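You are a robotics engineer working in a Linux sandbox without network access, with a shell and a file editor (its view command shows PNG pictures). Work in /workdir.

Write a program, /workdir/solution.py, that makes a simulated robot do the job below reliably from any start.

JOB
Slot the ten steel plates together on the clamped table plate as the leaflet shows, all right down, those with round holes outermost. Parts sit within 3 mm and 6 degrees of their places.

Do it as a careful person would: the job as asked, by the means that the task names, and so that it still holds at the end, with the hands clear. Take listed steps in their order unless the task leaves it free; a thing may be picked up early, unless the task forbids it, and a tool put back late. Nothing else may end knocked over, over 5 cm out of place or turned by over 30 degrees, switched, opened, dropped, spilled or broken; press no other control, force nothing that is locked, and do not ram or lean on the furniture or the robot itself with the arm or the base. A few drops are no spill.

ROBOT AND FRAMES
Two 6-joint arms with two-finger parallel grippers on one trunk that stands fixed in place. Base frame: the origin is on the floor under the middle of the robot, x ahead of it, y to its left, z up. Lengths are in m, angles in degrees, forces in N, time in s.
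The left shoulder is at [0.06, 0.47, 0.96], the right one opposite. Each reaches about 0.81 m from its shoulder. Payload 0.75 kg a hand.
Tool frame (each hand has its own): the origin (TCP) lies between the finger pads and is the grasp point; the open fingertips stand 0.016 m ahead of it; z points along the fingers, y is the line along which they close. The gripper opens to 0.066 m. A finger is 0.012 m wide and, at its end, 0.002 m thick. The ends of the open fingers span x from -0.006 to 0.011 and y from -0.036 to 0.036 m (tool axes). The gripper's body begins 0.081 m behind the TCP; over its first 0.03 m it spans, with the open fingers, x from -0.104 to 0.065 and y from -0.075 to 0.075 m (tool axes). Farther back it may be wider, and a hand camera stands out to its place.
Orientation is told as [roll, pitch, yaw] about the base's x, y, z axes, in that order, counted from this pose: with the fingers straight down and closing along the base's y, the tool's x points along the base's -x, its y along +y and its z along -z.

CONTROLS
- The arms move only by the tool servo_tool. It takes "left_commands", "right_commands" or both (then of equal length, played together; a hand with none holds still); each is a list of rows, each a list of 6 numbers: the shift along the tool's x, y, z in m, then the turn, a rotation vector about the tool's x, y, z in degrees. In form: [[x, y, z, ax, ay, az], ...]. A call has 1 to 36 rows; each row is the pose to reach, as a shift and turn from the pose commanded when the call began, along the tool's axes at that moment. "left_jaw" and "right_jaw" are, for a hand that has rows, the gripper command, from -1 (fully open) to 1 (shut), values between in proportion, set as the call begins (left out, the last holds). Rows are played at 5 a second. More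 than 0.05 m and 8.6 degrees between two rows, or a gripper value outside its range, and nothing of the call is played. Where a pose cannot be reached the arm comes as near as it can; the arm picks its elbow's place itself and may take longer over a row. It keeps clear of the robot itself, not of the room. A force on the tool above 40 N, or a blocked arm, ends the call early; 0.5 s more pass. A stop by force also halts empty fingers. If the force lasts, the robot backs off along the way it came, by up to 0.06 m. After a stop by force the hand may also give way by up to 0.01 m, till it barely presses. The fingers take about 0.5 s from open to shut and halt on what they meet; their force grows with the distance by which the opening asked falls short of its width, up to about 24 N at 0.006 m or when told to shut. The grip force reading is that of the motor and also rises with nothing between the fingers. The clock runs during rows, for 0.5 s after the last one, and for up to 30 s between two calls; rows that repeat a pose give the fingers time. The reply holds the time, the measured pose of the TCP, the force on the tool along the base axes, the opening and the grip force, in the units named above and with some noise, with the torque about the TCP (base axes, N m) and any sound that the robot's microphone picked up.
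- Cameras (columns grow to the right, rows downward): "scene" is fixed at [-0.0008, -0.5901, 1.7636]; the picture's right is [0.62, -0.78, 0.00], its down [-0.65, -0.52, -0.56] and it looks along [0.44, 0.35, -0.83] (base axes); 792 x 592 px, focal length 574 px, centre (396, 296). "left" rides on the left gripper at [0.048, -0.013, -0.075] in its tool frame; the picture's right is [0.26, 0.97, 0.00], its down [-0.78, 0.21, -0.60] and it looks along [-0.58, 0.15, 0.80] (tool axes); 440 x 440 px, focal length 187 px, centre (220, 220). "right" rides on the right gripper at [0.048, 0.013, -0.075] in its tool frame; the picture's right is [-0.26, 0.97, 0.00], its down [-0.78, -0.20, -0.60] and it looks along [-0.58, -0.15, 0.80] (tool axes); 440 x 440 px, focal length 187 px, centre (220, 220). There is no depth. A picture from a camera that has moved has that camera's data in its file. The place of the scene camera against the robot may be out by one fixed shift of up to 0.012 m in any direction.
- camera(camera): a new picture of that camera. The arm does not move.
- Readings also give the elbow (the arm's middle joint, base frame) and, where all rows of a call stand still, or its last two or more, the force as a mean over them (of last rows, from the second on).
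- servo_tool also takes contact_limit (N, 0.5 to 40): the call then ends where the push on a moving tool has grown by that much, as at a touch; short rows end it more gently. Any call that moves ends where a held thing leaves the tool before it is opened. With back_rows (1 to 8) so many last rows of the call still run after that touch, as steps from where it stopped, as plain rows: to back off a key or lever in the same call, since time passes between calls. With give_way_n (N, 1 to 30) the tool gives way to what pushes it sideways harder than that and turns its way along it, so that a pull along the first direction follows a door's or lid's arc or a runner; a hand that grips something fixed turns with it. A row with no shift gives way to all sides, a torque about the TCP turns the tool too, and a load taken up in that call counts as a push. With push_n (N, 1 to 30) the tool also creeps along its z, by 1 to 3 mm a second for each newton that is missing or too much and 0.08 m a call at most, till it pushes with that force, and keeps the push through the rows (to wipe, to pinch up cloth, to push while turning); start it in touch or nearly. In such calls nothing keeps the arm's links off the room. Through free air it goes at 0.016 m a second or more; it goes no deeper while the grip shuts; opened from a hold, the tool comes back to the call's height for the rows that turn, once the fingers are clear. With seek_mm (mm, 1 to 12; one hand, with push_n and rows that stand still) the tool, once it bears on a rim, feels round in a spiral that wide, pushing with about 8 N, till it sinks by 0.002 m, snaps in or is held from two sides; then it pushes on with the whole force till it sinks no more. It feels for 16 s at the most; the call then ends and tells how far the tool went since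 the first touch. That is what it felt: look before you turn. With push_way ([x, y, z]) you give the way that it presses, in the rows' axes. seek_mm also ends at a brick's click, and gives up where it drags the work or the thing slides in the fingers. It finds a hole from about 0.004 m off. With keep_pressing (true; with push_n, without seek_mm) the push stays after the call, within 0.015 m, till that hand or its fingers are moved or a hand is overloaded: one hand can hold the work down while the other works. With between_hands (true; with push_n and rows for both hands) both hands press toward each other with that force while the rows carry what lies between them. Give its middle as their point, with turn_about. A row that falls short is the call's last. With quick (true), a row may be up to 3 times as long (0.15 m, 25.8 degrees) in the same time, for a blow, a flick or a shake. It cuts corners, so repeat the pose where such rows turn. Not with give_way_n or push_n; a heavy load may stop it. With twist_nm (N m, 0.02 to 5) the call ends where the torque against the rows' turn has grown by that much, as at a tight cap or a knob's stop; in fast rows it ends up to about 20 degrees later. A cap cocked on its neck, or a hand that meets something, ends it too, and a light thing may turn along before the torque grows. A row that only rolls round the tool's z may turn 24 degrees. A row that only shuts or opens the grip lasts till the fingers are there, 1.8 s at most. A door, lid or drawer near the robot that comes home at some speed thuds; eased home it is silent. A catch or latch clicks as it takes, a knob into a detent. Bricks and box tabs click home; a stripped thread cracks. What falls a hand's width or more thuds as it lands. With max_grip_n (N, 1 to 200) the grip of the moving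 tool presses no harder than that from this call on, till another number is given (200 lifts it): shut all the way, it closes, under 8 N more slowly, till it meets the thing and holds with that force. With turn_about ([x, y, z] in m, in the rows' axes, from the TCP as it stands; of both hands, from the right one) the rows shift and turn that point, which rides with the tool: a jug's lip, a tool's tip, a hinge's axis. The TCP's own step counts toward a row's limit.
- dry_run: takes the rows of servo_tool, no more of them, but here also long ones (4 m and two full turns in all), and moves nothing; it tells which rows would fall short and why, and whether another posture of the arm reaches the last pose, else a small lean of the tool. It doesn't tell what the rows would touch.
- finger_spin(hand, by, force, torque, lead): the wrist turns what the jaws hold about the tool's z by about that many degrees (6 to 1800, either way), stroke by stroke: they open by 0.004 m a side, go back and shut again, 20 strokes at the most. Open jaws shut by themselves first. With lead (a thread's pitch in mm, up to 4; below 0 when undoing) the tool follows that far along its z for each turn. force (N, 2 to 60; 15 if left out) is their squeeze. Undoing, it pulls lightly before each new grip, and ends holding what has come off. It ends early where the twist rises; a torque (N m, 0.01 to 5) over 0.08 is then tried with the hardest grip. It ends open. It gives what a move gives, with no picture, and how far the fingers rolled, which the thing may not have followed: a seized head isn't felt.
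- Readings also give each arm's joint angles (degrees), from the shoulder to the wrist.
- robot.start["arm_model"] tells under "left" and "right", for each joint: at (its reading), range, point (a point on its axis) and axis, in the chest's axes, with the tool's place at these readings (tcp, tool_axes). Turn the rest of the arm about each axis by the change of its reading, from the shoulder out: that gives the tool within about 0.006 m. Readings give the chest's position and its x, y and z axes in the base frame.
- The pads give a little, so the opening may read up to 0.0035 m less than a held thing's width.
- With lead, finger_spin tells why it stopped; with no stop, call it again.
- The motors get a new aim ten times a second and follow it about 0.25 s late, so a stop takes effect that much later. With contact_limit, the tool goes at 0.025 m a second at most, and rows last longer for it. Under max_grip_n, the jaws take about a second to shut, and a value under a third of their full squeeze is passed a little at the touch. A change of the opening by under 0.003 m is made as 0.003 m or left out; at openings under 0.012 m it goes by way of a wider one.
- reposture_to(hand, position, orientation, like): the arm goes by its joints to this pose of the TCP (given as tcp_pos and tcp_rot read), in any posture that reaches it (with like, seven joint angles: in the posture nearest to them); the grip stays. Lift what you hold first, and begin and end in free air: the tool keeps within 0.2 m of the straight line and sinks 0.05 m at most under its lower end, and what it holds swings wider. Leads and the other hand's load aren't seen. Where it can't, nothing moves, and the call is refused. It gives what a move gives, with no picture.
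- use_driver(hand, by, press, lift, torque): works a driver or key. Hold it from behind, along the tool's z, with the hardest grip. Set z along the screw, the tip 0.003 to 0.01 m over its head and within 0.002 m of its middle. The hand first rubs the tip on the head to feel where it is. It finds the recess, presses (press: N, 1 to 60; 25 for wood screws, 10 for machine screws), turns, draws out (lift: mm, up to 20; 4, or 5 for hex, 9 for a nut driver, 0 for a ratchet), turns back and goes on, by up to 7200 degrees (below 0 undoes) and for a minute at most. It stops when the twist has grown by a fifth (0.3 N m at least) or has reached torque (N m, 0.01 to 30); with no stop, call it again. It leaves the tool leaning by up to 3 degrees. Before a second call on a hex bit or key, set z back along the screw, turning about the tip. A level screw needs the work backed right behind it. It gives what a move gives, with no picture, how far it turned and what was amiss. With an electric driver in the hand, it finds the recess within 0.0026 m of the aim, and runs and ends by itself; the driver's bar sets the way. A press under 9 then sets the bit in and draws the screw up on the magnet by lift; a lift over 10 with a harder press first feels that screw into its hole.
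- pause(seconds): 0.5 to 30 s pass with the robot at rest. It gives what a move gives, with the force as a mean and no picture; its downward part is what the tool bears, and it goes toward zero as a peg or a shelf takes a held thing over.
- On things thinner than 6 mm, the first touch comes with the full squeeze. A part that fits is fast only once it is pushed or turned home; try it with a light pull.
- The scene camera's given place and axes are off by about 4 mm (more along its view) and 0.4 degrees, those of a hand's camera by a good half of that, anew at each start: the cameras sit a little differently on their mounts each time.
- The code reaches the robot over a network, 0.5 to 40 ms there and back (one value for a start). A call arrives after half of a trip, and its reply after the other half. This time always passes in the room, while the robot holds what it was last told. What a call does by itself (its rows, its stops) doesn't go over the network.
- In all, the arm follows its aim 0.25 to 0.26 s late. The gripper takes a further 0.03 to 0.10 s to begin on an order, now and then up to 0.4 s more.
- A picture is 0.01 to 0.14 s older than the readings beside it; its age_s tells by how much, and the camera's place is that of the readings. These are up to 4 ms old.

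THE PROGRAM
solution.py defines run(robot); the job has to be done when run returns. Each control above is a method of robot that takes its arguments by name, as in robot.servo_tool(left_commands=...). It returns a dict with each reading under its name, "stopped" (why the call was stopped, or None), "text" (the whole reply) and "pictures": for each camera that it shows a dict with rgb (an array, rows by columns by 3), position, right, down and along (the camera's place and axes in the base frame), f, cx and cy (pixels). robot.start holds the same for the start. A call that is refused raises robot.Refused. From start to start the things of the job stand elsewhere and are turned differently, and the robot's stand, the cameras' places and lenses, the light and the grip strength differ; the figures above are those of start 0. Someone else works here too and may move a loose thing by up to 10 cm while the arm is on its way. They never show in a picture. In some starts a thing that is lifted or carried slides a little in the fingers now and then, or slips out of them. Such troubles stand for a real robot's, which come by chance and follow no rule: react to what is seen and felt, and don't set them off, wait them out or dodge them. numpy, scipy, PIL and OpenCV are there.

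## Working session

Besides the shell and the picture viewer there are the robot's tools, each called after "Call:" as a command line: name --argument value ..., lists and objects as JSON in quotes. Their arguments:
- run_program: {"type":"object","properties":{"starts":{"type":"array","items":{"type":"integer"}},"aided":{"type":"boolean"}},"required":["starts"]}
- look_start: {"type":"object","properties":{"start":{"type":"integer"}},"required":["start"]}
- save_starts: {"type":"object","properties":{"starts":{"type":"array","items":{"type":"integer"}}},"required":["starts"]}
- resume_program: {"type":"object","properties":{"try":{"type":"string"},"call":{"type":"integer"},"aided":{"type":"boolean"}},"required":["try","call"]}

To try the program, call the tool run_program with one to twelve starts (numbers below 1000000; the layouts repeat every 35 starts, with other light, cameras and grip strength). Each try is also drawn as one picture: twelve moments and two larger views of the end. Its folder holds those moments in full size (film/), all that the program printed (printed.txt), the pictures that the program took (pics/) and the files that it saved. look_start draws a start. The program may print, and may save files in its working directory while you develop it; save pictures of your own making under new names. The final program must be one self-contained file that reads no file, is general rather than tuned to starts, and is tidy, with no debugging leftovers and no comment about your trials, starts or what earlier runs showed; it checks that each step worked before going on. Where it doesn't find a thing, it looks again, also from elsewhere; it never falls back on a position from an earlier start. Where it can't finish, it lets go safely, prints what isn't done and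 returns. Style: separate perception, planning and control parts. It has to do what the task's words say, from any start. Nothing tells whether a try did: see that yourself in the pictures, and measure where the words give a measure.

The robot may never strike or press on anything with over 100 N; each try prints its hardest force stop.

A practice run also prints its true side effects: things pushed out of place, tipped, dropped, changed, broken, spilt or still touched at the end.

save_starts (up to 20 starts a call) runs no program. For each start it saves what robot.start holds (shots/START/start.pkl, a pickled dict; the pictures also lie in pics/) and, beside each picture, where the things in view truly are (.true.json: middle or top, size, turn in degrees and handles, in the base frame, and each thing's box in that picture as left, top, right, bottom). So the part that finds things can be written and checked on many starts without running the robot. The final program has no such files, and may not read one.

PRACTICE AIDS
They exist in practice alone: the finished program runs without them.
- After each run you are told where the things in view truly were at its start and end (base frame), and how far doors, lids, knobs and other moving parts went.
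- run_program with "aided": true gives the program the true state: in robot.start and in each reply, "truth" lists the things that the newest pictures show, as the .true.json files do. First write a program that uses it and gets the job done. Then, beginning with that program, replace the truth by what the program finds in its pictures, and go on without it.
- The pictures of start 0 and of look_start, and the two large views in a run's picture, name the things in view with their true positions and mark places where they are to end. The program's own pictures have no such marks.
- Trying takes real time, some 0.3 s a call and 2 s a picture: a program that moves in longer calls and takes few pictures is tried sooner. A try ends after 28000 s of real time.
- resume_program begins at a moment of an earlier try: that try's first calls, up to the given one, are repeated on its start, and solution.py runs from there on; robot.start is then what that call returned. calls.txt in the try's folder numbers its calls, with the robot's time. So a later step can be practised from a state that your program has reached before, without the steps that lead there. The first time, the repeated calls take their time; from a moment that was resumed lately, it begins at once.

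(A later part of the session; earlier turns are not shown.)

Call:
run_program --starts '[222,223,224,225,226,227,228,229,230,231,232,233]' --aided false

```text
start 222: the program ran to its end; ended at 929 s after 579 calls; force stops 0; side effects: none; picture: runs/058_start222/film.png
truly, at the start (base frame, m): long holed plate middle [0.606, 0.31, 0.77], turned -90.0 degrees; long plain rib middle [0.502, 0.31, 0.77], turned -90.0 degrees; long plain rib middle [0.658, 0.31, 0.77], turned -90.0 degrees; long holed plate middle [0.554, 0.31, 0.77], turned -90.0 degrees; short holed plate middle [0.58, -0.277, 0.773], turned 0.0 degrees; short plain rib middle [0.58, -0.185, 0.773], turned 0.0 degrees; short plain rib middle [0.58, -0.231, 0.773], turned 0.0 degrees; short plain rib middle [0.58, -0.323, 0.773], turned 0.0 degrees; short plain rib middle [0.58, -0.415, 0.773], turned 0.0 degrees; short holed plate middle [0.58, -0.369, 0.773], turned 0.0 degrees
truly, at the end (base frame, m): long holed plate middle [0.655, 0.005, 0.776], turned -90.0 degrees; long plain rib middle [0.555, 0.005, 0.776], turned -90.0 degrees; long plain rib middle [0.605, 0.005, 0.776], turned -90.0 degrees; long holed plate middle [0.505, 0.006, 0.776], turned -90.0 degrees; short holed plate middle [0.58, 0.131, 0.779], turned 0.0 degrees; short plain rib middle [0.58, -0.02, 0.779], turned 0.0 degrees; short plain rib middle [0.58, 0.031, 0.779], turned 0.0 degrees; short plain rib middle [0.58, 0.081, 0.779], turned 0.0 degrees; short plain rib middle [0.58, -0.07, 0.779], turned 0.0 degrees; short holed plate middle [0.58, -0.12, 0.779], turned 0.0 degrees
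All ten plates are slotted in and right down.

start 223: the program ran to its end; ended at 917 s after 557 calls; force stops 0; side effects: none; picture: runs/058_start223/film.png
truly, at the start (base frame, m): long holed plate middle [0.606, 0.31, 0.77], turned -90.0 degrees; long plain rib middle [0.502, 0.31, 0.77], turned -90.0 degrees; long plain rib middle [0.658, 0.31, 0.77], turned -90.0 degrees; long holed plate middle [0.554, 0.31, 0.77], turned -90.0 degrees; short holed plate middle [0.58, -0.277, 0.773], turned 0.0 degrees; short plain rib middle [0.58, -0.185, 0.773], turned 0.0 degrees; short plain rib middle [0.58, -0.231, 0.773], turned 0.0 degrees; short plain rib middle [0.58, -0.323, 0.773], turned 0.0 degrees; short plain rib middle [0.58, -0.415, 0.773], turned 0.0 degrees; short holed plate middle [0.58, -0.369, 0.773], turned 0.0 degrees
truly, at the end (base frame, m): long holed plate middle [0.655, 0.006, 0.776], turned -90.0 degrees; long plain rib middle [0.555, 0.005, 0.776], turned -90.0 degrees; long plain rib middle [0.605, 0.005, 0.776], turned -90.0 degrees; long holed plate middle [0.505, 0.005, 0.776], turned -90.0 degrees; short holed plate middle [0.58, 0.13, 0.779], turned 0.0 degrees; short plain rib middle [0.58, -0.02, 0.779], turned 0.0 degrees; short plain rib middle [0.58, 0.031, 0.779], turned 0.0 degrees; short plain rib middle [0.58, 0.081, 0.779], turned 0.0 degrees; short plain rib middle [0.58, -0.069, 0.779], turned 0.0 degrees; short holed plate middle [0.58, -0.119, 0.779], turned 0.0 degrees
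All ten plates are slotted in and right down.

start 224: the program ran to its end; ended at 1123 s after 705 calls; force stops 0; side effects: none; picture: runs/058_start224/film.png
truly, at the start (base frame, m): long holed plate middle [0.606, 0.31, 0.77], turned -90.0 degrees; long plain rib middle [0.502, 0.31, 0.77], turned -90.0 degrees; long plain rib middle [0.658, 0.31, 0.77], turned -90.0 degrees; long holed plate middle [0.554, 0.31, 0.77], turned -90.0 degrees; short holed plate middle [0.58, -0.277, 0.773], turned 0.0 degrees; short plain rib middle [0.58, -0.185, 0.773], turned 0.0 degrees; short plain rib middle [0.58, -0.231, 0.773], turned 0.0 degrees; short plain rib middle [0.58, -0.323, 0.773], turned 0.0 degrees; short plain rib middle [0.58, -0.415, 0.773], turned 0.0 degrees; short holed plate middle [0.58, -0.369, 0.773], turned 0.0 degrees
truly, at the end (base frame, m): long holed plate middle [0.655, 0.005, 0.776], turned -90.0 degrees; long plain rib middle [0.555, 0.005, 0.776], turned -90.0 degrees; long plain rib middle [0.605, 0.005, 0.776], turned -90.0 degrees; long holed plate middle [0.505, 0.005, 0.776], turned -90.0 degrees; short holed plate middle [0.581, 0.13, 0.779], turned 0.0 degrees; short plain rib middle [0.58, -0.02, 0.779], turned 0.0 degrees; short plain rib middle [0.58, 0.03, 0.779], turned 0.0 degrees; short plain rib middle [0.58, 0.08, 0.779], turned 0.0 degrees; short plain rib middle [0.58, -0.07, 0.779], turned 0.0 degrees; short holed plate middle [0.58, -0.12, 0.779], turned 0.0 degrees
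All ten plates are slotted in and right down.

start 225: the program ran to its end; ended at 1038 s after 612 calls; force stops 0; side effects: none; picture: runs/058_start225/film.png
truly, at the start (base frame, m): long holed plate middle [0.606, 0.31, 0.77], turned -90.0 degrees; long plain rib middle [0.502, 0.31, 0.77], turned -90.0 degrees; long plain rib middle [0.658, 0.31, 0.77], turned -90.0 degrees; long holed plate middle [0.554, 0.31, 0.77], turned -90.0 degrees; short holed plate middle [0.58, -0.277, 0.773], turned 0.0 degrees; short plain rib middle [0.58, -0.185, 0.773], turned 0.0 degrees; short plain rib middle [0.58, -0.231, 0.773], turned 0.0 degrees; short plain rib middle [0.58, -0.323, 0.773], turned 0.0 degrees; short plain rib middle [0.58, -0.415, 0.773], turned 0.0 degrees; short holed plate middle [0.58, -0.369, 0.773], turned 0.0 degrees
truly, at the end (base frame, m): long holed plate middle [0.655, 0.005, 0.776], turned -90.0 degrees; long plain rib middle [0.555, 0.005, 0.776], turned -90.0 degrees; long plain rib middle [0.605, 0.006, 0.776], turned -90.0 degrees; long holed plate middle [0.505, 0.005, 0.776], turned -90.0 degrees; short holed plate middle [0.579, 0.131, 0.779], turned 0.0 degrees; short plain rib middle [0.58, -0.019, 0.779], turned 0.0 degrees; short plain rib middle [0.58, 0.03, 0.779], turned 0.0 degrees; short plain rib middle [0.58, 0.081, 0.779], turned 0.0 degrees; short plain rib middle [0.58, -0.07, 0.779], turned 0.0 degrees; short holed plate middle [0.58, -0.119, 0.779], turned 0.0 degrees
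Looking again, since the left arm was stopped: stopped in row 7 (left hand): the held thing left the tool; the commanded pose is now the measured one
All ten plates are slotted in and right down.

start 226: the program ran to its end; ended at 979 s after 600 calls; force stops 0; side effects: none; picture: runs/058_start226/film.png
truly, at the start (base frame, m): long holed plate middle [0.606, 0.31, 0.77], turned -90.0 degrees; long plain rib middle [0.502, 0.31, 0.77], turned -90.0 degrees; long plain rib middle [0.658, 0.31, 0.77], turned -90.0 degrees; long holed plate middle [0.554, 0.31, 0.77], turned -90.0 degrees; short holed plate middle [0.58, -0.277, 0.773], turned 0.0 degrees; short plain rib middle [0.58, -0.185, 0.773], turned 0.0 degrees; short plain rib middle [0.58, -0.231, 0.773], turned 0.0 degrees; short plain rib middle [0.58, -0.323, 0.773], turned 0.0 degrees; short plain rib middle [0.58, -0.415, 0.773], turned 0.0 degrees; short holed plate middle [0.58, -0.369, 0.773], turned 0.0 degrees; green tray middle [0.6, -0.625, 0.757], turned -90.0 degrees
truly, at the end (base frame, m): long holed plate middle [0.655, 0.005, 0.776], turned -90.0 degrees; long plain rib middle [0.555, 0.005, 0.776], turned -90.0 degrees; long plain rib middle [0.605, 0.005, 0.776], turned -90.0 degrees; long holed plate middle [0.505, 0.005, 0.776], turned -90.0 degrees; short holed plate middle [0.579, 0.13, 0.779], turned 0.0 degrees; short plain rib middle [0.58, -0.02, 0.779], turned 0.0 degrees; short plain rib middle [0.58, 0.031, 0.779], turned 0.0 degrees; short plain rib middle [0.58, 0.08, 0.779], turned 0.0 degrees; short plain rib middle [0.58, -0.07, 0.779], turned 0.0 degrees; short holed plate middle [0.58, -0.119, 0.779], turned 0.0 degrees
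All ten plates are slotted in and right down.

start 227: the program ran to its end; ended at 1180 s after 674 calls; force stops 0; side effects: none; picture: runs/058_start227/film.png
truly, at the start (base frame, m): long holed plate middle [0.606, 0.31, 0.77], turned -90.0 degrees; long plain rib middle [0.502, 0.31, 0.77], turned -90.0 degrees; long plain rib middle [0.658, 0.31, 0.77], turned -90.0 degrees; long holed plate middle [0.554, 0.31, 0.77], turned -90.0 degrees; short holed plate middle [0.58, -0.277, 0.773], turned 0.0 degrees; short plain rib middle [0.58, -0.185, 0.773], turned 0.0 degrees; short plain rib middle [0.58, -0.231, 0.773], turned 0.0 degrees; short plain rib middle [0.58, -0.323, 0.773], turned 0.0 degrees; short plain rib middle [0.58, -0.415, 0.773], turned 0.0 degrees; short holed plate middle [0.58, -0.369, 0.773], turned 0.0 degrees
truly, at the end (base frame, m): long holed plate middle [0.655, 0.005, 0.776], turned -90.0 degrees; long plain rib middle [0.555, 0.005, 0.776], turned -90.0 degrees; long plain rib middle [0.605, 0.005, 0.776], turned -90.0 degrees; long holed plate middle [0.505, 0.005, 0.776], turned -90.0 degrees; short holed plate middle [0.58, 0.13, 0.779], turned 0.0 degrees; short plain rib middle [0.58, -0.02, 0.779], turned 0.0 degrees; short plain rib middle [0.58, 0.03, 0.779], turned 0.0 degrees; short plain rib middle [0.58, 0.08, 0.779], turned 0.0 degrees; short plain rib middle [0.58, -0.07, 0.779], turned 0.0 degrees; short holed plate middle [0.58, -0.12, 0.779], turned 0.0 degrees
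Looking again, since the left arm was stopped: stopped in row 7 (left hand): the held thing left the tool; the commanded pose is now the measured one
All ten plates are slotted in and right down.

start 228: the program ran to its end; ended at 940 s after 585 calls; force stops 0; side effects: none; picture: runs/058_start228/film.png
truly, at the start (base frame, m): long holed plate middle [0.606, 0.31, 0.77], turned -90.0 degrees; long plain rib middle [0.502, 0.31, 0.77], turned -90.0 degrees; long plain rib middle [0.658, 0.31, 0.77], turned -90.0 degrees; long holed plate middle [0.554, 0.31, 0.77], turned -90.0 degrees; short holed plate middle [0.58, -0.277, 0.773], turned 0.0 degrees; short plain rib middle [0.58, -0.185, 0.773], turned 0.0 degrees; short plain rib middle [0.58, -0.231, 0.773], turned 0.0 degrees; short plain rib middle [0.58, -0.323, 0.773], turned 0.0 degrees; short plain rib middle [0.58, -0.415, 0.773], turned 0.0 degrees; short holed plate middle [0.58, -0.369, 0.773], turned 0.0 degrees; green tray middle [0.6, -0.625, 0.757], turned -90.0 degrees
truly, at the end (base frame, m): long holed plate middle [0.655, 0.005, 0.776], turned -90.0 degrees; long plain rib middle [0.555, 0.005, 0.776], turned -90.0 degrees; long plain rib middle [0.605, 0.005, 0.776], turned -90.0 degrees; long holed plate middle [0.505, 0.005, 0.776], turned -90.0 degrees; short holed plate middle [0.58, 0.13, 0.779], turned 0.0 degrees; short plain rib middle [0.58, -0.02, 0.779], turned 0.0 degrees; short plain rib middle [0.58, 0.03, 0.779], turned 0.0 degrees; short plain rib middle [0.58, 0.08, 0.779], turned 0.0 degrees; short plain rib middle [0.58, -0.07, 0.779], turned 0.0 degrees; short holed plate middle [0.58, -0.12, 0.779], turned 0.0 degrees
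All ten plates are slotted in and right down.

start 229: the program ran to its end; ended at 1363 s after 507 calls; force stops 0; side effects: slot short on the floor; picture: runs/058_start229/film.png
truly, at the start (base frame, m): long holed plate middle [0.606, 0.31, 0.77], turned -90.0 degrees; long plain rib middle [0.502, 0.31, 0.77], turned -90.0 degrees; long plain rib middle [0.658, 0.31, 0.77], turned -90.0 degrees; long holed plate middle [0.554, 0.31, 0.77], turned -90.0 degrees; short holed plate middle [0.58, -0.277, 0.773], turned 0.0 degrees; short plain rib middle [0.58, -0.185, 0.773], turned 0.0 degrees; short plain rib middle [0.58, -0.231, 0.773], turned 0.0 degrees; short plain rib middle [0.58, -0.323, 0.773], turned 0.0 degrees; short plain rib middle [0.58, -0.415, 0.773], turned 0.0 degrees; short holed plate middle [0.58, -0.369, 0.773], turned 0.0 degrees; silver nozzle middle [0.45, 0.82, 0.897], turned -90.0 degrees; red tray middle [0.48, 0.67, 0.752], turned -90.0 degrees; burnt insulator middle [0.43, 0.93, 0.746], turned -90.0 degrees; green tray middle [0.6, -0.625, 0.757], turned -90.0 degrees
truly, at the end (base frame, m): long holed plate middle [0.655, 0.005, 0.776], turned -90.0 degrees; long plain rib middle [0.555, 0.006, 0.776], turned -90.0 degrees; long plain rib middle [0.605, 0.005, 0.776], turned -90.0 degrees; long holed plate middle [0.505, 0.006, 0.776], turned -90.0 degrees; short holed plate middle [0.58, -0.277, 0.773], turned 0.0 degrees; short plain rib middle [0.58, -0.185, 0.773], turned 0.0 degrees; short plain rib middle [0.58, -0.231, 0.773], turned 0.0 degrees; short plain rib middle [0.58, -0.323, 0.773], turned 0.0 degrees; short holed plate middle [0.58, -0.369, 0.773], turned 0.0 degrees
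Looking again, since the right arm was stopped: stopped in row 7 (right hand): the held thing left the tool; the commanded pose is now the measured one
Looking again, since the right hand did not get hold of the plate
Looking again, since the right hand did not get hold of the plate
Looking again, since the right hand did not get hold of the plate
Looking again, since the right hand did not get hold of the plate
Giving up, since the right hand did not get hold of the plate
Not done: 6 plates are not slotted in, and 0 are not right down.

start 230: the program ran to its end; ended at 1147 s after 738 calls; force stops 1, the hardest at 40 N; side effects: none; picture: runs/058_start230/film.png
truly, at the start (base frame, m): long holed plate middle [0.606, 0.31, 0.77], turned -90.0 degrees; long plain rib middle [0.502, 0.31, 0.77], turned -90.0 degrees; long plain rib middle [0.658, 0.31, 0.77], turned -90.0 degrees; long holed plate middle [0.554, 0.31, 0.77], turned -90.0 degrees; short holed plate middle [0.58, -0.277, 0.773], turned 0.0 degrees; short plain rib middle [0.58, -0.185, 0.773], turned 0.0 degrees; short plain rib middle [0.58, -0.231, 0.773], turned 0.0 degrees; short plain rib middle [0.58, -0.323, 0.773], turned 0.0 degrees; short plain rib middle [0.58, -0.415, 0.773], turned 0.0 degrees; short holed plate middle [0.58, -0.369, 0.773], turned 0.0 degrees
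truly, at the end (base frame, m): long holed plate middle [0.655, 0.005, 0.776], turned -90.0 degrees; long plain rib middle [0.555, 0.005, 0.776], turned -90.0 degrees; long plain rib middle [0.605, 0.005, 0.776], turned -90.0 degrees; long holed plate middle [0.505, 0.005, 0.776], turned -90.0 degrees; short holed plate middle [0.579, 0.13, 0.779], turned 0.0 degrees; short plain rib middle [0.58, -0.02, 0.779], turned 0.0 degrees; short plain rib middle [0.58, 0.03, 0.779], turned 0.0 degrees; short plain rib middle [0.58, 0.08, 0.779], turned 0.0 degrees; short plain rib middle [0.58, -0.07, 0.779], turned 0.0 degrees; short holed plate middle [0.58, -0.12, 0.779], turned 0.0 degrees
Once more, since the left arm was stopped: stopped in row 10 (left hand): the force on the tool passed its limit at 40 N (the readings are from after the stop); the commanded pose is now the measured one
All ten plates are slotted in and right down.

start 231: the program ran to its end; ended at 1026 s after 617 calls; force stops 0; side effects: none; picture: runs/058_start231/film.png
truly, at the start (base frame, m): long holed plate middle [0.606, 0.31, 0.77], turned -90.0 degrees; long plain rib middle [0.502, 0.31, 0.77], turned -90.0 degrees; long plain rib middle [0.658, 0.31, 0.77], turned -90.0 degrees; long holed plate middle [0.554, 0.31, 0.77], turned -90.0 degrees; short holed plate middle [0.58, -0.277, 0.773], turned 0.0 degrees; short plain rib middle [0.58, -0.185, 0.773], turned 0.0 degrees; short plain rib middle [0.58, -0.231, 0.773], turned 0.0 degrees; short plain rib middle [0.58, -0.323, 0.773], turned 0.0 degrees; short plain rib middle [0.58, -0.415, 0.773], turned 0.0 degrees; short holed plate middle [0.58, -0.369, 0.773], turned 0.0 degrees
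truly, at the end (base frame, m): long holed plate middle [0.655, 0.005, 0.776], turned -90.0 degrees; long plain rib middle [0.555, 0.005, 0.776], turned -90.0 degrees; long plain rib middle [0.605, 0.005, 0.776], turned -90.0 degrees; long holed plate middle [0.505, 0.005, 0.776], turned -90.0 degrees; short holed plate middle [0.58, 0.13, 0.779], turned 0.0 degrees; short plain rib middle [0.58, -0.02, 0.779], turned 0.0 degrees; short plain rib middle [0.58, 0.03, 0.779], turned 0.0 degrees; short plain rib middle [0.58, 0.08, 0.779], turned 0.0 degrees; short plain rib middle [0.58, -0.07, 0.779], turned 0.0 degrees; short holed plate middle [0.58, -0.12, 0.779], turned 0.0 degrees
Looking again, since the right arm was stopped: stopped in row 7 (right hand): the held thing left the tool; the commanded pose is now the measured one
All ten plates are slotted in and right down.

start 232: the program ran to its end; ended at 993 s after 630 calls; force stops 0; side effects: none; picture: runs/058_start232/film.png
truly, at the start (base frame, m): long holed plate middle [0.606, 0.31, 0.77], turned -90.0 degrees; long plain rib middle [0.502, 0.31, 0.77], turned -90.0 degrees; long plain rib middle [0.658, 0.31, 0.77], turned -90.0 degrees; long holed plate middle [0.554, 0.31, 0.77], turned -90.0 degrees; short holed plate middle [0.58, -0.277, 0.773], turned 0.0 degrees; short plain rib middle [0.58, -0.185, 0.773], turned 0.0 degrees; short plain rib middle [0.58, -0.231, 0.773], turned 0.0 degrees; short plain rib middle [0.58, -0.323, 0.773], turned 0.0 degrees; short plain rib middle [0.58, -0.415, 0.773], turned 0.0 degrees; short holed plate middle [0.58, -0.369, 0.773], turned 0.0 degrees
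truly, at the end (base frame, m): long holed plate middle [0.655, 0.005, 0.776], turned -90.0 degrees; long plain rib middle [0.555, 0.005, 0.776], turned -90.0 degrees; long plain rib middle [0.605, 0.005, 0.776], turned -90.0 degrees; long holed plate middle [0.505, 0.005, 0.776], turned -90.0 degrees; short holed plate middle [0.579, 0.13, 0.779], turned 0.0 degrees; short plain rib middle [0.58, -0.02, 0.779], turned 0.0 degrees; short plain rib middle [0.58, 0.03, 0.779], turned 0.0 degrees; short plain rib middle [0.58, 0.08, 0.779], turned 0.0 degrees; short plain rib middle [0.58, -0.07, 0.779], turned 0.0 degrees; short holed plate middle [0.58, -0.12, 0.779], turned 0.0 degrees
All ten plates are slotted in and right down.

start 233: the program ran to its end; ended at 934 s after 574 calls; force stops 0; side effects: none; picture: runs/058_start233/film.png
truly, at the start (base frame, m): long holed plate middle [0.606, 0.31, 0.77], turned -90.0 degrees; long plain rib middle [0.502, 0.31, 0.77], turned -90.0 degrees; long plain rib middle [0.658, 0.31, 0.77], turned -90.0 degrees; long holed plate middle [0.554, 0.31, 0.77], turned -90.0 degrees; short holed plate middle [0.58, -0.277, 0.773], turned 0.0 degrees; short plain rib middle [0.58, -0.185, 0.773], turned 0.0 degrees; short plain rib middle [0.58, -0.231, 0.773], turned 0.0 degrees; short plain rib middle [0.58, -0.323, 0.773], turned 0.0 degrees; short plain rib middle [0.58, -0.415, 0.773], turned 0.0 degrees; short holed plate middle [0.58, -0.369, 0.773], turned 0.0 degrees
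truly, at the end (base frame, m): long holed plate middle [0.655, 0.006, 0.776], turned -90.0 degrees; long plain rib middle [0.555, 0.006, 0.776], turned -90.0 degrees; long plain rib middle [0.605, 0.006, 0.776], turned -90.0 degrees; long holed plate middle [0.505, 0.006, 0.776], turned -90.0 degrees; short holed plate middle [0.58, 0.131, 0.779], turned 0.0 degrees; short plain rib middle [0.58, -0.019, 0.779], turned 0.0 degrees; short plain rib middle [0.58, 0.031, 0.779], turned 0.0 degrees; short plain rib middle [0.58, 0.081, 0.779], turned 0.0 degrees; short plain rib middle [0.58, -0.07, 0.779], turned 0.0 degrees; short holed plate middle [0.58, -0.12, 0.779], turned 0.0 degrees
All ten plates are slotted in and right down.
```

View /workdir/runs/058_start229/film.png

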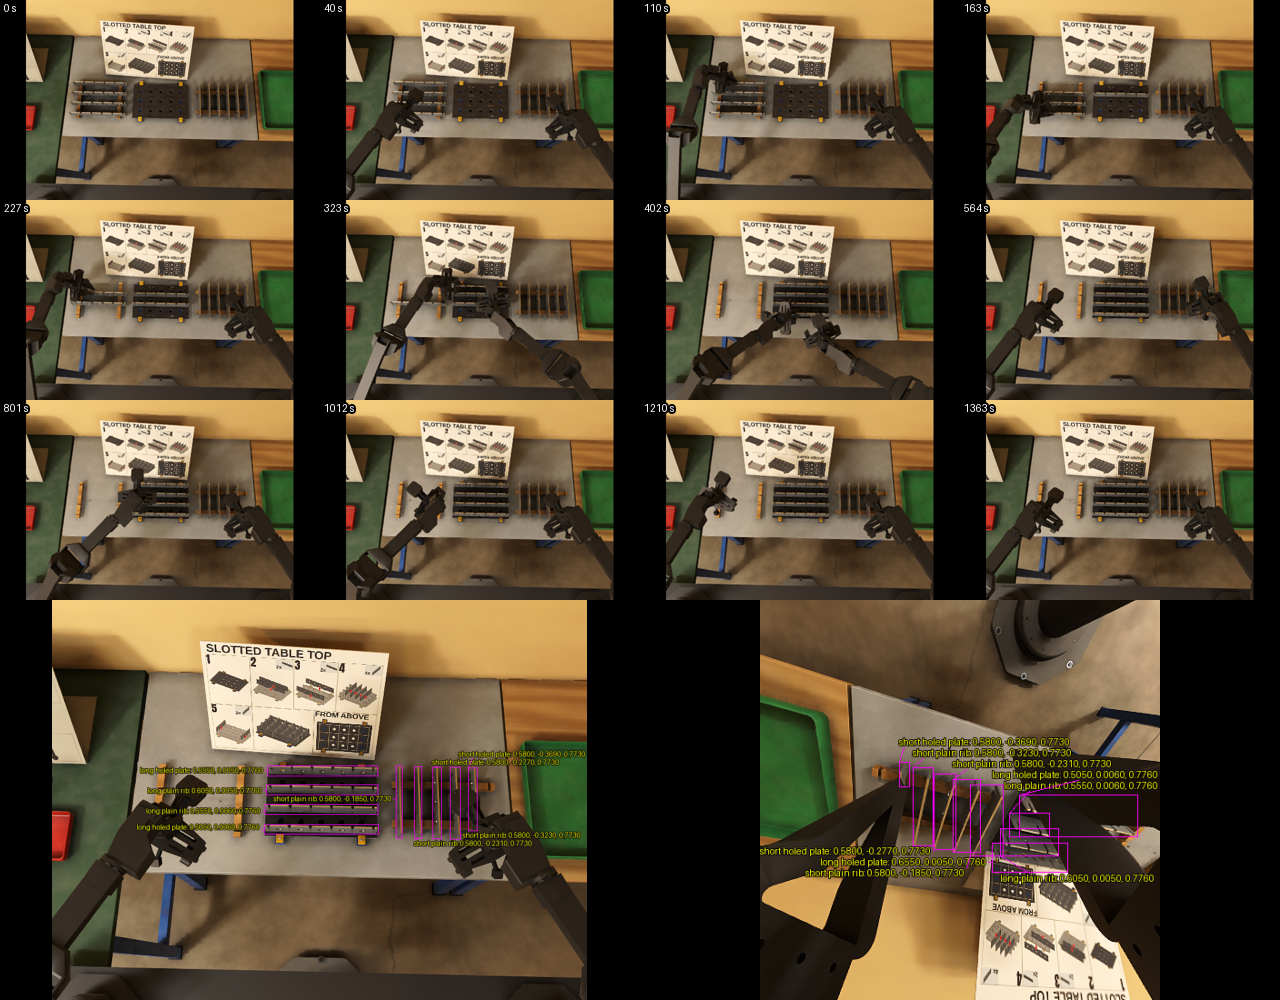

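```bash
cd /workdir && sed -n 195,330p runs/058_start229/calls.txt | awk '{printf "%s:%s:%s ", $1,$2,substr($4,1,1)}'; echo; ls runs/058_start229/pics | grep png | awk -F'[_.]' '$1>235{printf "%s%s ",$1,substr($2,1,1)}'
```

```text
195:345.5:c 196:347.9:s 197:347.9:c 198:350.4:s 199:350.5:c 200:354.8:s 201:356.5:r 202:356.5:c 203:356.5:c 204:358.3:c 205:358.3:c 206:359.8:c 207:359.8:c 208:364.0:s 209:364.0:c 210:364.0:c 211:367.4:s 212:368.4:s 213:369.3:s 214:370.2:s 215:371.2:s 216:372.1:s 217:373.1:s 218:374.0:s 219:374.9:s 220:376.9:s 221:377.8:s 222:378.7:s 223:379.7:s 224:380.6:s 225:381.5:s 226:382.5:s 227:383.4:s 228:384.4:s 229:385.3:s 230:386.2:s 231:387.2:s 232:388.1:s 233:389.0:s 234:391.0:s 235:391.0:c 236:391.0:c 237:393.1:c 238:393.1:c 239:396.9:s 240:401.6:s 241:401.6:c 242:401.7:c 243:406.7:s 244:406.7:c 245:406.7:c 246:410.6:r 247:412.6:s 248:414.9:r 249:416.9:s 250:419.7:r 251:421.4:s 252:421.4:c 253:424.3:s 254:424.3:c 255:427.0:s 256:428.7:s 257:428.7:c 258:431.4:s 259:433.1:s 260:435.8:s 261:438.6:r 262:440.5:s 263:441.8:r 264:443.1:r 265:443.1:c 266:443.1:c 267:447.4:r 268:448.7:r 269:450.4:r 270:450.4:c 271:455.1:r 272:455.1:c 273:460.3:r 274:460.3:c 275:466.2:r 276:466.2:c 277:471.9:r 278:473.5:r 279:473.5:c 280:483.1:r 281:483.1:c 282:494.2:r 283:494.2:c 284:504.6:r 285:536.0:r 286:536.0:c 287:547.6:r 288:547.6:c 289:560.8:r 290:560.8:c 291:562.9:r 292:564.3:r 293:564.3:c 294:577.6:r 295:577.6:c 296:594.1:r 297:594.1:c 298:612.9:r 299:644.2:r 300:645.5:r 301:645.5:c 302:645.5:c 303:647.6:c 304:647.6:c 305:650.7:r 306:652.0:r 307:655.3:s 308:655.3:c 309:657.7:s 310:657.8:c 311:660.2:s 312:662.1:s 313:664.0:s 314:668.8:s 315:670.1:r 316:671.4:r 317:672.7:r 318:672.7:c 319:672.7:c 320:676.2:r 321:677.4:r 322:679.1:r 323:679.2:c 324:683.3:r 325:683.4:c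 326:688.1:r 327:688.1:c 328:693.6:r 329:693.6:c 330:698.4:r 
236l 238r 240l 241r 267l 268r 269l 270r 274l 275r 277l 278r 285r 288r 291r 299l 300r 305l 307l 309l 311l 315r 317r 319r 324l 326l 328l 332r 334r 337r 342l 343r 344l 345r 349r 351r 359l 360r 365l 367l 369l 371l 374r 376r 379r 384l 385r 386l 387r 392r 394r 403l 404r 409l 411l 413l 415l 418r 420r 422r 427l 428r 429l 430r 435r 437r 446l 447r 452l 454l 456l 458l 461r 463r 465r 469l 471l 474l 477r 479r 481r 486l 487r 488l 489r 494r 496r 505l 506r 511l 513l 515l 517l 520r 522r 524r 528l 530l 532l 535r 537r 540r 544l 545r 546l 547r 552r 554r 
```

```bash
cd /workdir && cmp solution.py solution_v42_final.py && wc solution.py && ls runs | tail -14 && cat runs/058_start229/printed.txt | tail -40 && sed -n 245,325p runs/058_start229/calls.txt | cut -c1-260
```

```text
  2332  12926 114275 solution.py
057_start14
057_start9
058_start222
058_start223
058_start224
058_start225
058_start226
058_start227
058_start228
058_start229
058_start230
058_start231
058_start232
058_start233
Looking again, since the right arm was stopped: stopped in row 7 (right hand): the held thing left the tool; the commanded pose is now the measured one
Looking again, since the right hand did not get hold of the plate
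Looking again, since the right hand did not get hold of the plate
Looking again, since the right hand did not get hold of the plate
Looking again, since the right hand did not get hold of the plate
Giving up, since the right hand did not get hold of the plate
Not done: 6 plates are not slotted in, and 0 are not right down.
245 406.7 s camera
246 410.6 s reposture_to
247 412.6 s servo_tool
248 414.9 s reposture_to
249 416.9 s servo_tool
250 419.7 s reposture_to
251 421.4 s servo_tool
252 421.4 s camera
253 424.3 s servo_tool
254 424.3 s camera
255 427.0 s servo_tool
256 428.7 s servo_tool
257 428.7 s camera
258 431.4 s servo_tool
259 433.1 s servo_tool
260 435.8 s servo_tool
261 438.6 s reposture_to
262 440.5 s servo_tool
263 441.8 s reposture_to
264 443.1 s reposture_to
265 443.1 s camera
266 443.1 s camera
267 447.4 s reposture_to
268 448.7 s reposture_to
269 450.4 s reposture_to
270 450.4 s camera
271 455.1 s reposture_to
272 455.1 s camera
273 460.3 s reposture_to
274 460.3 s camera
275 466.2 s reposture_to
276 466.2 s camera
277 471.9 s reposture_to
278 473.5 s reposture_to
279 473.5 s camera
280 483.1 s reposture_to
281 483.1 s camera
282 494.2 s reposture_to
283 494.2 s camera
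284 504.6 s reposture_to
285 536.0 s reposture_to
286 536.0 s camera
287 547.6 s reposture_to
288 547.6 s camera
289 560.8 s reposture_to
290 560.8 s camera
291 562.9 s reposture_to
292 564.3 s reposture_to
293 564.3 s camera
294 577.6 s reposture_to
295 577.6 s camera
296 594.1 s reposture_to
297 594.1 s camera
298 612.9 s reposture_to
299 644.2 s reposture_to
300 645.5 s reposture_to
301 645.5 s camera
302 645.5 s camera
303 647.6 s camera
304 647.6 s camera
305 650.7 s reposture_to
306 652.0 s reposture_to
307 655.3 s servo_tool
308 655.3 s camera
309 657.7 s servo_tool
310 657.8 s camera
311 660.2 s servo_tool
312 662.1 s servo_tool
313 664.0 s servo_tool
314 668.8 s servo_tool
315 670.1 s reposture_to
316 671.4 s reposture_to
317 672.7 s reposture_to
318 672.7 s camera
319 672.7 s camera
320 676.2 s reposture_to
321 677.4 s reposture_to
322 679.1 s reposture_to
323 679.2 s camera
324 683.3 s reposture_to
325 683.4 s camera
```

```bash
cd /workdir && ls src && wc -l src/* && ls runs/058_start229 runs/058_start229/film && ls runs/058_start229/pics | tail -60
```

```text
a_head.py
b_track.py
c_arm.py
d_sight.py
e_plan.py
f_job.py
g_main.py
   202 src/a_head.py
   283 src/b_track.py
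   313 src/c_arm.py
   432 src/d_sight.py
   272 src/e_plan.py
   496 src/f_job.py
   334 src/g_main.py
  2332 total
runs/058_start229:
calls.txt
film
film.png
pics
printed.txt
solution.py

runs/058_start229/film:
00_0s.png
01_40s.png
02_110s.png
03_163s.png
04_227s.png
05_323s.png
06_402s.png
07_564s.png
08_801s.png
09_1012s.png
10_1210s.png
11_1363s.png
477_right.json
477_right.png
479_right.json
479_right.png
481_right.json
481_right.png
486_left.json
486_left.png
487_right.json
487_right.png
488_left.json
488_left.png
489_right.json
489_right.png
494_right.json
494_right.png
496_right.json
496_right.png
505_left.json
505_left.png
506_right.json
506_right.png
511_left.json
511_left.png
513_left.json
513_left.png
515_left.json
515_left.png
517_left.json
517_left.png
520_right.json
520_right.png
522_right.json
522_right.png
524_right.json
524_right.png
528_left.json
528_left.png
530_left.json
530_left.png
532_left.json
532_left.png
535_right.json
535_right.png
537_right.json
537_right.png
540_right.json
540_right.png
544_left.json
544_left.png
545_right.json
545_right.png
546_left.json
546_left.png
547_right.json
547_right.png
552_right.json
552_right.png
554_right.json
554_right.png
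```

```bash
cd /workdir && cat mont.py && ls runs/058_start229/pics | grep png | awk -F_ '$1>=280 && $1<=345' | tr '\n' ' ' && cat src/g_main.py
```

```text
import sys
from PIL import Image, ImageDraw
def mont(files,out,cols=2,scale=2,rot=False):
    ims=[]
    for f in files:
        im=Image.open(f).convert('RGB') if isinstance(f,str) else Image.fromarray(f)
        if rot and im.size[0]==im.size[1]: im=im.rotate(180)
        im=im.resize((int(im.size[0]*scale),int(im.size[1]*scale)),Image.BICUBIC)
        if isinstance(f,str): ImageDraw.Draw(im).text((3,3),f.split('/')[-1],fill=(255,0,255))
        ims.append(im)
    w=max(i.size[0] for i in ims); h=max(i.size[1] for i in ims); rows=(len(ims)+cols-1)//cols
    M=Image.new('RGB',(w*cols,h*rows))
    for k,i in enumerate(ims): M.paste(i,((k%cols)*w,(k//cols)*h))
    M.save(out)
if __name__=='__main__':
    mont(sys.argv[4:],sys.argv[1],int(sys.argv[2]),float(sys.argv[3]),True)
285_right.png 288_right.png 291_right.png 299_left.png 300_right.png 305_left.png 307_left.png 309_left.png 311_left.png 315_right.png 317_right.png 319_right.png 324_left.png 326_left.png 328_left.png 332_right.png 334_right.png 337_right.png 342_left.png 343_right.png 344_left.png 345_right.png 

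# ======================================================================================
# The job, step by step
# ======================================================================================
class Job:
    SHORT_GRIP, SHORT_LEANS = 0.046, (42, 37, 32, 26, 22)
    MID_GRIP, FAR_GRIP, END_GRIP, LONG_LEANS = 0.02, 0.03, 0.105, (32, 26, 38)
    MOST_TILT = 24

    def __init__(self, robot):
        arms = [Arm(robot, 'left'), Arm(robot, 'right')]
        self.sight = Sight(robot, arms)
        self.hands = left, right = [Hand(arm, self.sight) for arm in arms]
        left.helper, right.helper = right, left
        self.seats, self.done, self.upset = [], self.sight.slotted, []

    def do(self):
        self.find_table()
        self.find_plates()
        self.seats = seats_in_order(self.sight.table.world)
        while self.open_seats:
            self.fill_next()
        self.check()

    @property
    def open_seats(self):
        return [seat for seat in self.seats if not any(plate.seat is seat[0] for plate in self.done)]

    # ---- finding things ---------------------------------------------------------------
    def find_table(self):
        sight = self.sight
        for hand in self.hands:
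            hand.arm.swing(aside_pose(hand.arm))
        sight.find_table(sight.scene_view())
        self.rest()
        sight.update_hands()
        if not (sight.table or sight.find_table(sight.scene_view())
                or any(sight.find_table(sight.hand_view(hand.arm), 3) for hand in self.hands)):
            raise Trouble('the table plate is not found')

    def find_plates(self):
        sight, survey = self.sight, Survey(self.sight, self.upset)
        self.rest()
        for looks in [FIRST_LOOKS] + FURTHER_LOOKS:
            for hand in self.hands:
                for tool in survey_poses(hand.arm, sight.table.world, looks):
                    hand.arm.swing(tool)
                    survey.add_view(hand.arm)
                hand.rest()
            if self.upset:
                survey.add_askew(self.upset[0])
                if not survey.complete():
                    survey.add_fallen()
            if survey.complete():
                break
        for plate in sight.loose:
            plate.parked = plate.length == SHORT and sight.over_table(plate.world) and not plate.fallen

    def overlook(self, *sought):
        for hand in self.hands:
            hand.overlook()
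        self.sight.look([hand.arm for hand in self.hands], *sought)

    def next_plate(self, length, holed):
        """The plate of this kind that waits halfway, lies in the way or lies free, or else the one farthest out.

        The plain plates go in first, so when a holed one is due, all that are left have holes.
        """
        def rank(plate):
            barring = self.sight.in_the_way(plate)
            waiting = barring or plate.parked or (plate.fallen and self.lies_free(plate))
            return barring or plate.likely, waiting, not plate.fallen, plate.holed, np.hypot(*plate.world[:2, 3])

        for looked in (False, True):
            loose = [plate for plate in self.sight.loose if plate.length == length and (holed or not plate.holed)]
            if loose:
                plate = max(loose, key=rank)
                plate.set_holed(holed)
                return plate
            if not looked:
                self.find_plates()
        raise Trouble('the next plate is not found')

    def next_step(self):
        """The next plate and its seat, as in the leaflet. Only a neighbour that hems in a fallen plate goes in early.

        A fallen long plate changes hands, so it takes the near one of the outer seats, which both hands can fill.
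        """
        plate = self.next_plate(*self.open_seats[0][1:])
        if plate.fallen and not (self.lies_free(plate) or self.sight.in_the_way(plate)):
            rim = apply(plate.world, plate.shape.points)
            plate = next((other for other in self.sight.loose if other.length == plate.length and not other.fallen
                          and clearance(rim, [other]) < 0.008), plate)
        seats = [seat for seat, *kind in self.open_seats if kind == [plate.length, plate.holed]]
        if not seats:
            raise Trouble('the plates that are left do not match the seats')
        return plate, seats[-1 if plate.fallen and plate.length == LONG and plate.holed else 0]

    def lies_free(self, plate):
        return self.nearest_hand(plate.upright).lifting_grip(plate, 0) is not None

    def nearest_hand(self, place):
        return min(self.hands, key=lambda hand: np.linalg.norm(hand.arm.kinematics.shoulder - place[:3, 3]))

    def taker(self, plate, seat):
        """The hand that is to take a plate by its top edge. A fallen plate is held up for it by the other hand."""
        if plate.fallen:
            plate.seat, place = seat, offer_place(self.sight.table.world, seat)
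            hand, grip = self.fetch_nearer(plate, place)
            hand.pick_up(plate, grip)
            self.persist(hand, hand.offer, place)
            return hand.helper
        hand = self.nearest_hand(plate.world)
        hand.helper.rest()
        return hand

    def fetch_nearer(self, plate, place):
        """The hand and the grip for a fallen plate's middle. If there is none, the plate is dragged nearer first."""
        for _ in range(3):
            self.rest()
            nearest = self.nearest_hand(plate.upright)
            grip = nearest.offering_grip(plate, place)
            if grip is not None:
                return nearest, grip
            hauler = next((hand for hand in (nearest, nearest.helper) if hand.haul_plan(plate)), None)
            if not hauler:
                break
            before = plate.world
            hauler.haul(plate, *hauler.haul_plan(plate))
            guesses = [between(plate.world, before, share) for share in (0, 0.33, 0.67, 1)]
            self.overlook(plate, about(MIDDLE, spread((6, 3, 6), (6, 2, 1.5))), guesses)
            if support(self.sight.views, [plate], self.sight.parts) < SEEN:
                raise Trouble('a fallen plate is not where it was dragged to')
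        raise Trouble('a fallen plate is hemmed in or out of reach')

    # ---- trying again -----------------------------------------------------------------
    def rest(self):
        for hand in self.hands:
            hand.rest()

    @staticmethod
    def persist(hand, step, *arguments):
        """Do a step with a held plate, again if it fails with the plate still in the hand."""
        for tries_left in (2, 1, 0):
            try:
                return step(*arguments)
            except Trouble as trouble:
                if not (tries_left and hand.holding):
                    raise
                print('Once more, since', trouble)

    def clear_hands(self):
        """Let go of everything, where it can stand, and draw both hands back."""
        for hand in self.hands:
            with suppress(Trouble):
                if hand.holding:
                    hand.put_back()
                elif hand.plate:
                    hand.let_go()
        for hand in sorted(self.hands, key=lambda hand: not hand.watching):
            with suppress(Trouble):
                hand.retreat()

    def fill_next(self):
        for tries_left in (5, 4, 3, 2, 1, 0):
            plate, seat = self.next_step()
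            plate.face(seat)
            source = plate.world
            try:
                return self.place_long(plate, seat) if plate.length == LONG else self.place_short(plate, seat)
            except Trouble as trouble:
                if isinstance(trouble, DeadEnd) or not tries_left:
                    raise
                print('Looking again, since', trouble)
                self.take_stock(plate, source, seat)
                if any(other.seat is seat for other in self.done):
                    return

    def take_stock(self, plate, source, seat):
        """After a failed step, see where the plate has got to, and set right what leans."""
        self.clear_hands()
        self.overlook()
        places, station = [source, seat, plate.world], station_on(self.sight.table.world)
        if plate.length == SHORT:
            places += [station, self.sight.hanging_place(station)]
        if plate not in self.done:
            if self.sight.finds_in(plate, seat):
                self.done.append(plate)
            else:
                self.search_for(plate, places, seat)
                self.overlook()
        with suppress(Trouble):
            self.straighten(self.hands[0])
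        self.clear_hands()

    def search_for(self, lost, places, seat):
        self.sight.plates.remove(lost)
        self.upset = [Plate(place, lost.length, lost.holed) for place in places]
        self.find_plates()
        for plate in self.sight.loose:
            plate.face(seat)
            plate.seat = seat
            if plate.down:
                plate.set_holed(lost.holed)
                self.done.append(plate)

    # ---- long plates ------------------------------------------------------------------
    def place_long(self, plate, seat):
        """Stand the plate tilted on the table plate, draw its tabs into their slots and push it upright."""
        hand = self.taker(plate, seat)
        way = way_to(hand.arm, seat)
        lean, tilt = choose_grip(hand.arm, plate.world, way * self.MID_GRIP, self.LONG_LEANS)
        far = not hand.arm.reaches(perched(seat, self.MOST_TILT, 0, 0.016) @ grip_pose(way * self.MID_GRIP, lean))
        offset = way * (self.FAR_GRIP if far or hand.helper.plate else self.MID_GRIP)
        spot = seat @ shift(far * way * (TABLE_SIZE[1] / 2 - TAB_AT - TAB_WIDTH / 2 - 0.003))
        hand.take(plate, grip_pose(offset, lean, tilt))
        self.persist(hand, hand.carry, spot, hand.PERCH)
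        self.persist(hand, hand.show, seat)
        self.persist(hand, hand.set_down, spot, *((0.006, STRETCHED) if far else (0.0005, BENT)))
        plate.seat = seat
        if far:
            hand.see_held()
            hand.shift_grip(offset, way * self.END_GRIP, lean)
            offset = way * self.END_GRIP
            self.persist(hand, hand.slide_home, seat)
        for tries_left in (2, 1, 0):
            self.persist(hand, hand.drag_in, seat)
            hand.let_go()
            hand.stand_up(plate, offset, lean)
            if plate.down:
                break
            if not tries_left:
                raise Trouble('a long plate does not sink into its slots')
            hand.close_on(plate)
            hand.see_held()
        self.done.append(plate)
        hand.withdraw(plate)
        self.straighten(hand)
        hand.leave(seat)

    def straighten(self, hand):
        """Set upright any long plate that leans in its slots, where it would bar the short ones."""
        for _ in range(5):
            self.sight.look(hand.eyes)
            for plate in self.sight.unbraced:
                self.sight.examine(plate)
            plate = next((plate for plate in self.sight.unbraced if abs(tilt_of(plate.world)) > 3.5), None)
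            if not plate:
                return
            offset, lean = way_to(hand.arm, plate.seat) * np.array([self.END_GRIP, self.LONG_LEANS[0]])
            hand.reach_for(plate, grip_pose(offset, lean, depth=-0.002), HEIGHT)
            hand.arm.set_jaw(FORK)
            hand.stand_up(plate, offset, lean)
            hand.withdraw(plate)

    # ---- short plates -----------------------------------------------------------------
    def short_grip(self, hand, place):
        offset = way_to(hand.arm, place) * self.SHORT_GRIP
        return grip_pose(offset, *choose_grip(hand.arm, place, offset, self.SHORT_LEANS))

    def place_short(self, plate, seat):
        """Slot the plate in. If its seat is on the other hand's side, it is left halfway for that hand."""
        hand = self.nearest_hand(seat)
        fetcher = hand if plate.parked else self.taker(plate, seat)
        if fetcher is not hand:
            station = station_on(self.sight.table.world)
            fetcher.take(plate, self.short_grip(fetcher, plate.world))
            self.persist(fetcher, fetcher.carry, station, 0, WELL_BENT)
            self.persist(fetcher, fetcher.show, station)
            self.persist(fetcher, fetcher.park, station)
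            fetcher.leave(station)
        if plate.parked:
            hand.helper.rest()
        hand.take(plate, self.short_grip(hand, plate.world))
        self.persist(hand, hand.carry, seat)
        self.persist(hand, hand.show, seat)
        self.persist(hand, hand.slot_in, seat)
        hand.let_go()
        plate.seat, plate.parked = seat, False
        self.done.append(plate)
        self.settle(hand, plate)
        hand.leave(seat)

    def settle(self, hand, plate):
        """See that a short plate has dropped right down, and push it if it has not."""
        for tries_left in (2, 1, 0):
            plate.local = plate.seat
            hand.withdraw(plate)
            hand.see_standing(plate, (1, 1, 6), (0.7, 1, 0.5))
            if plate.down:
                plate.local = plate.seat
                return
            if tries_left:
                hand.push_down(plate, self.short_grip(hand, plate.seat))

    # ---- the end ----------------------------------------------------------------------
    def check(self):
        """Look the finished grid over from both sides, and push down what stands proud."""
        sight = self.sight
        for _ in range(3):
            self.overlook()
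            self.rest()
            for plate in self.done:
                if plate.length == SHORT:
                    sight.examine(plate)
            proud = [plate for plate in self.done if not plate.down]
            for plate in proud:
                hand = self.nearest_hand(plate.seat)
                hand.push_down(plate, self.short_grip(hand, plate.seat))
                plate.local = plate.seat
                hand.withdraw(plate)
                hand.leave(plate.seat)
                hand.rest()
            if not proud:
                return

    def report(self):
        missing = len(LONG_SEATS) + len(SHORT_SEATS) - len(self.done)
        proud = sum(not plate.down for plate in self.done)
        if missing or proud:
            print('Not done: %d plates are not slotted in, and %d are not right down.' % (missing, proud))
        else:
            print('All ten plates are slotted in and right down.')


def run(robot):
    job = Job(robot)
    try:
        job.do()
    except Trouble as trouble:
        print('Giving up, since', trouble)
        job.clear_hands()
    job.report()
```

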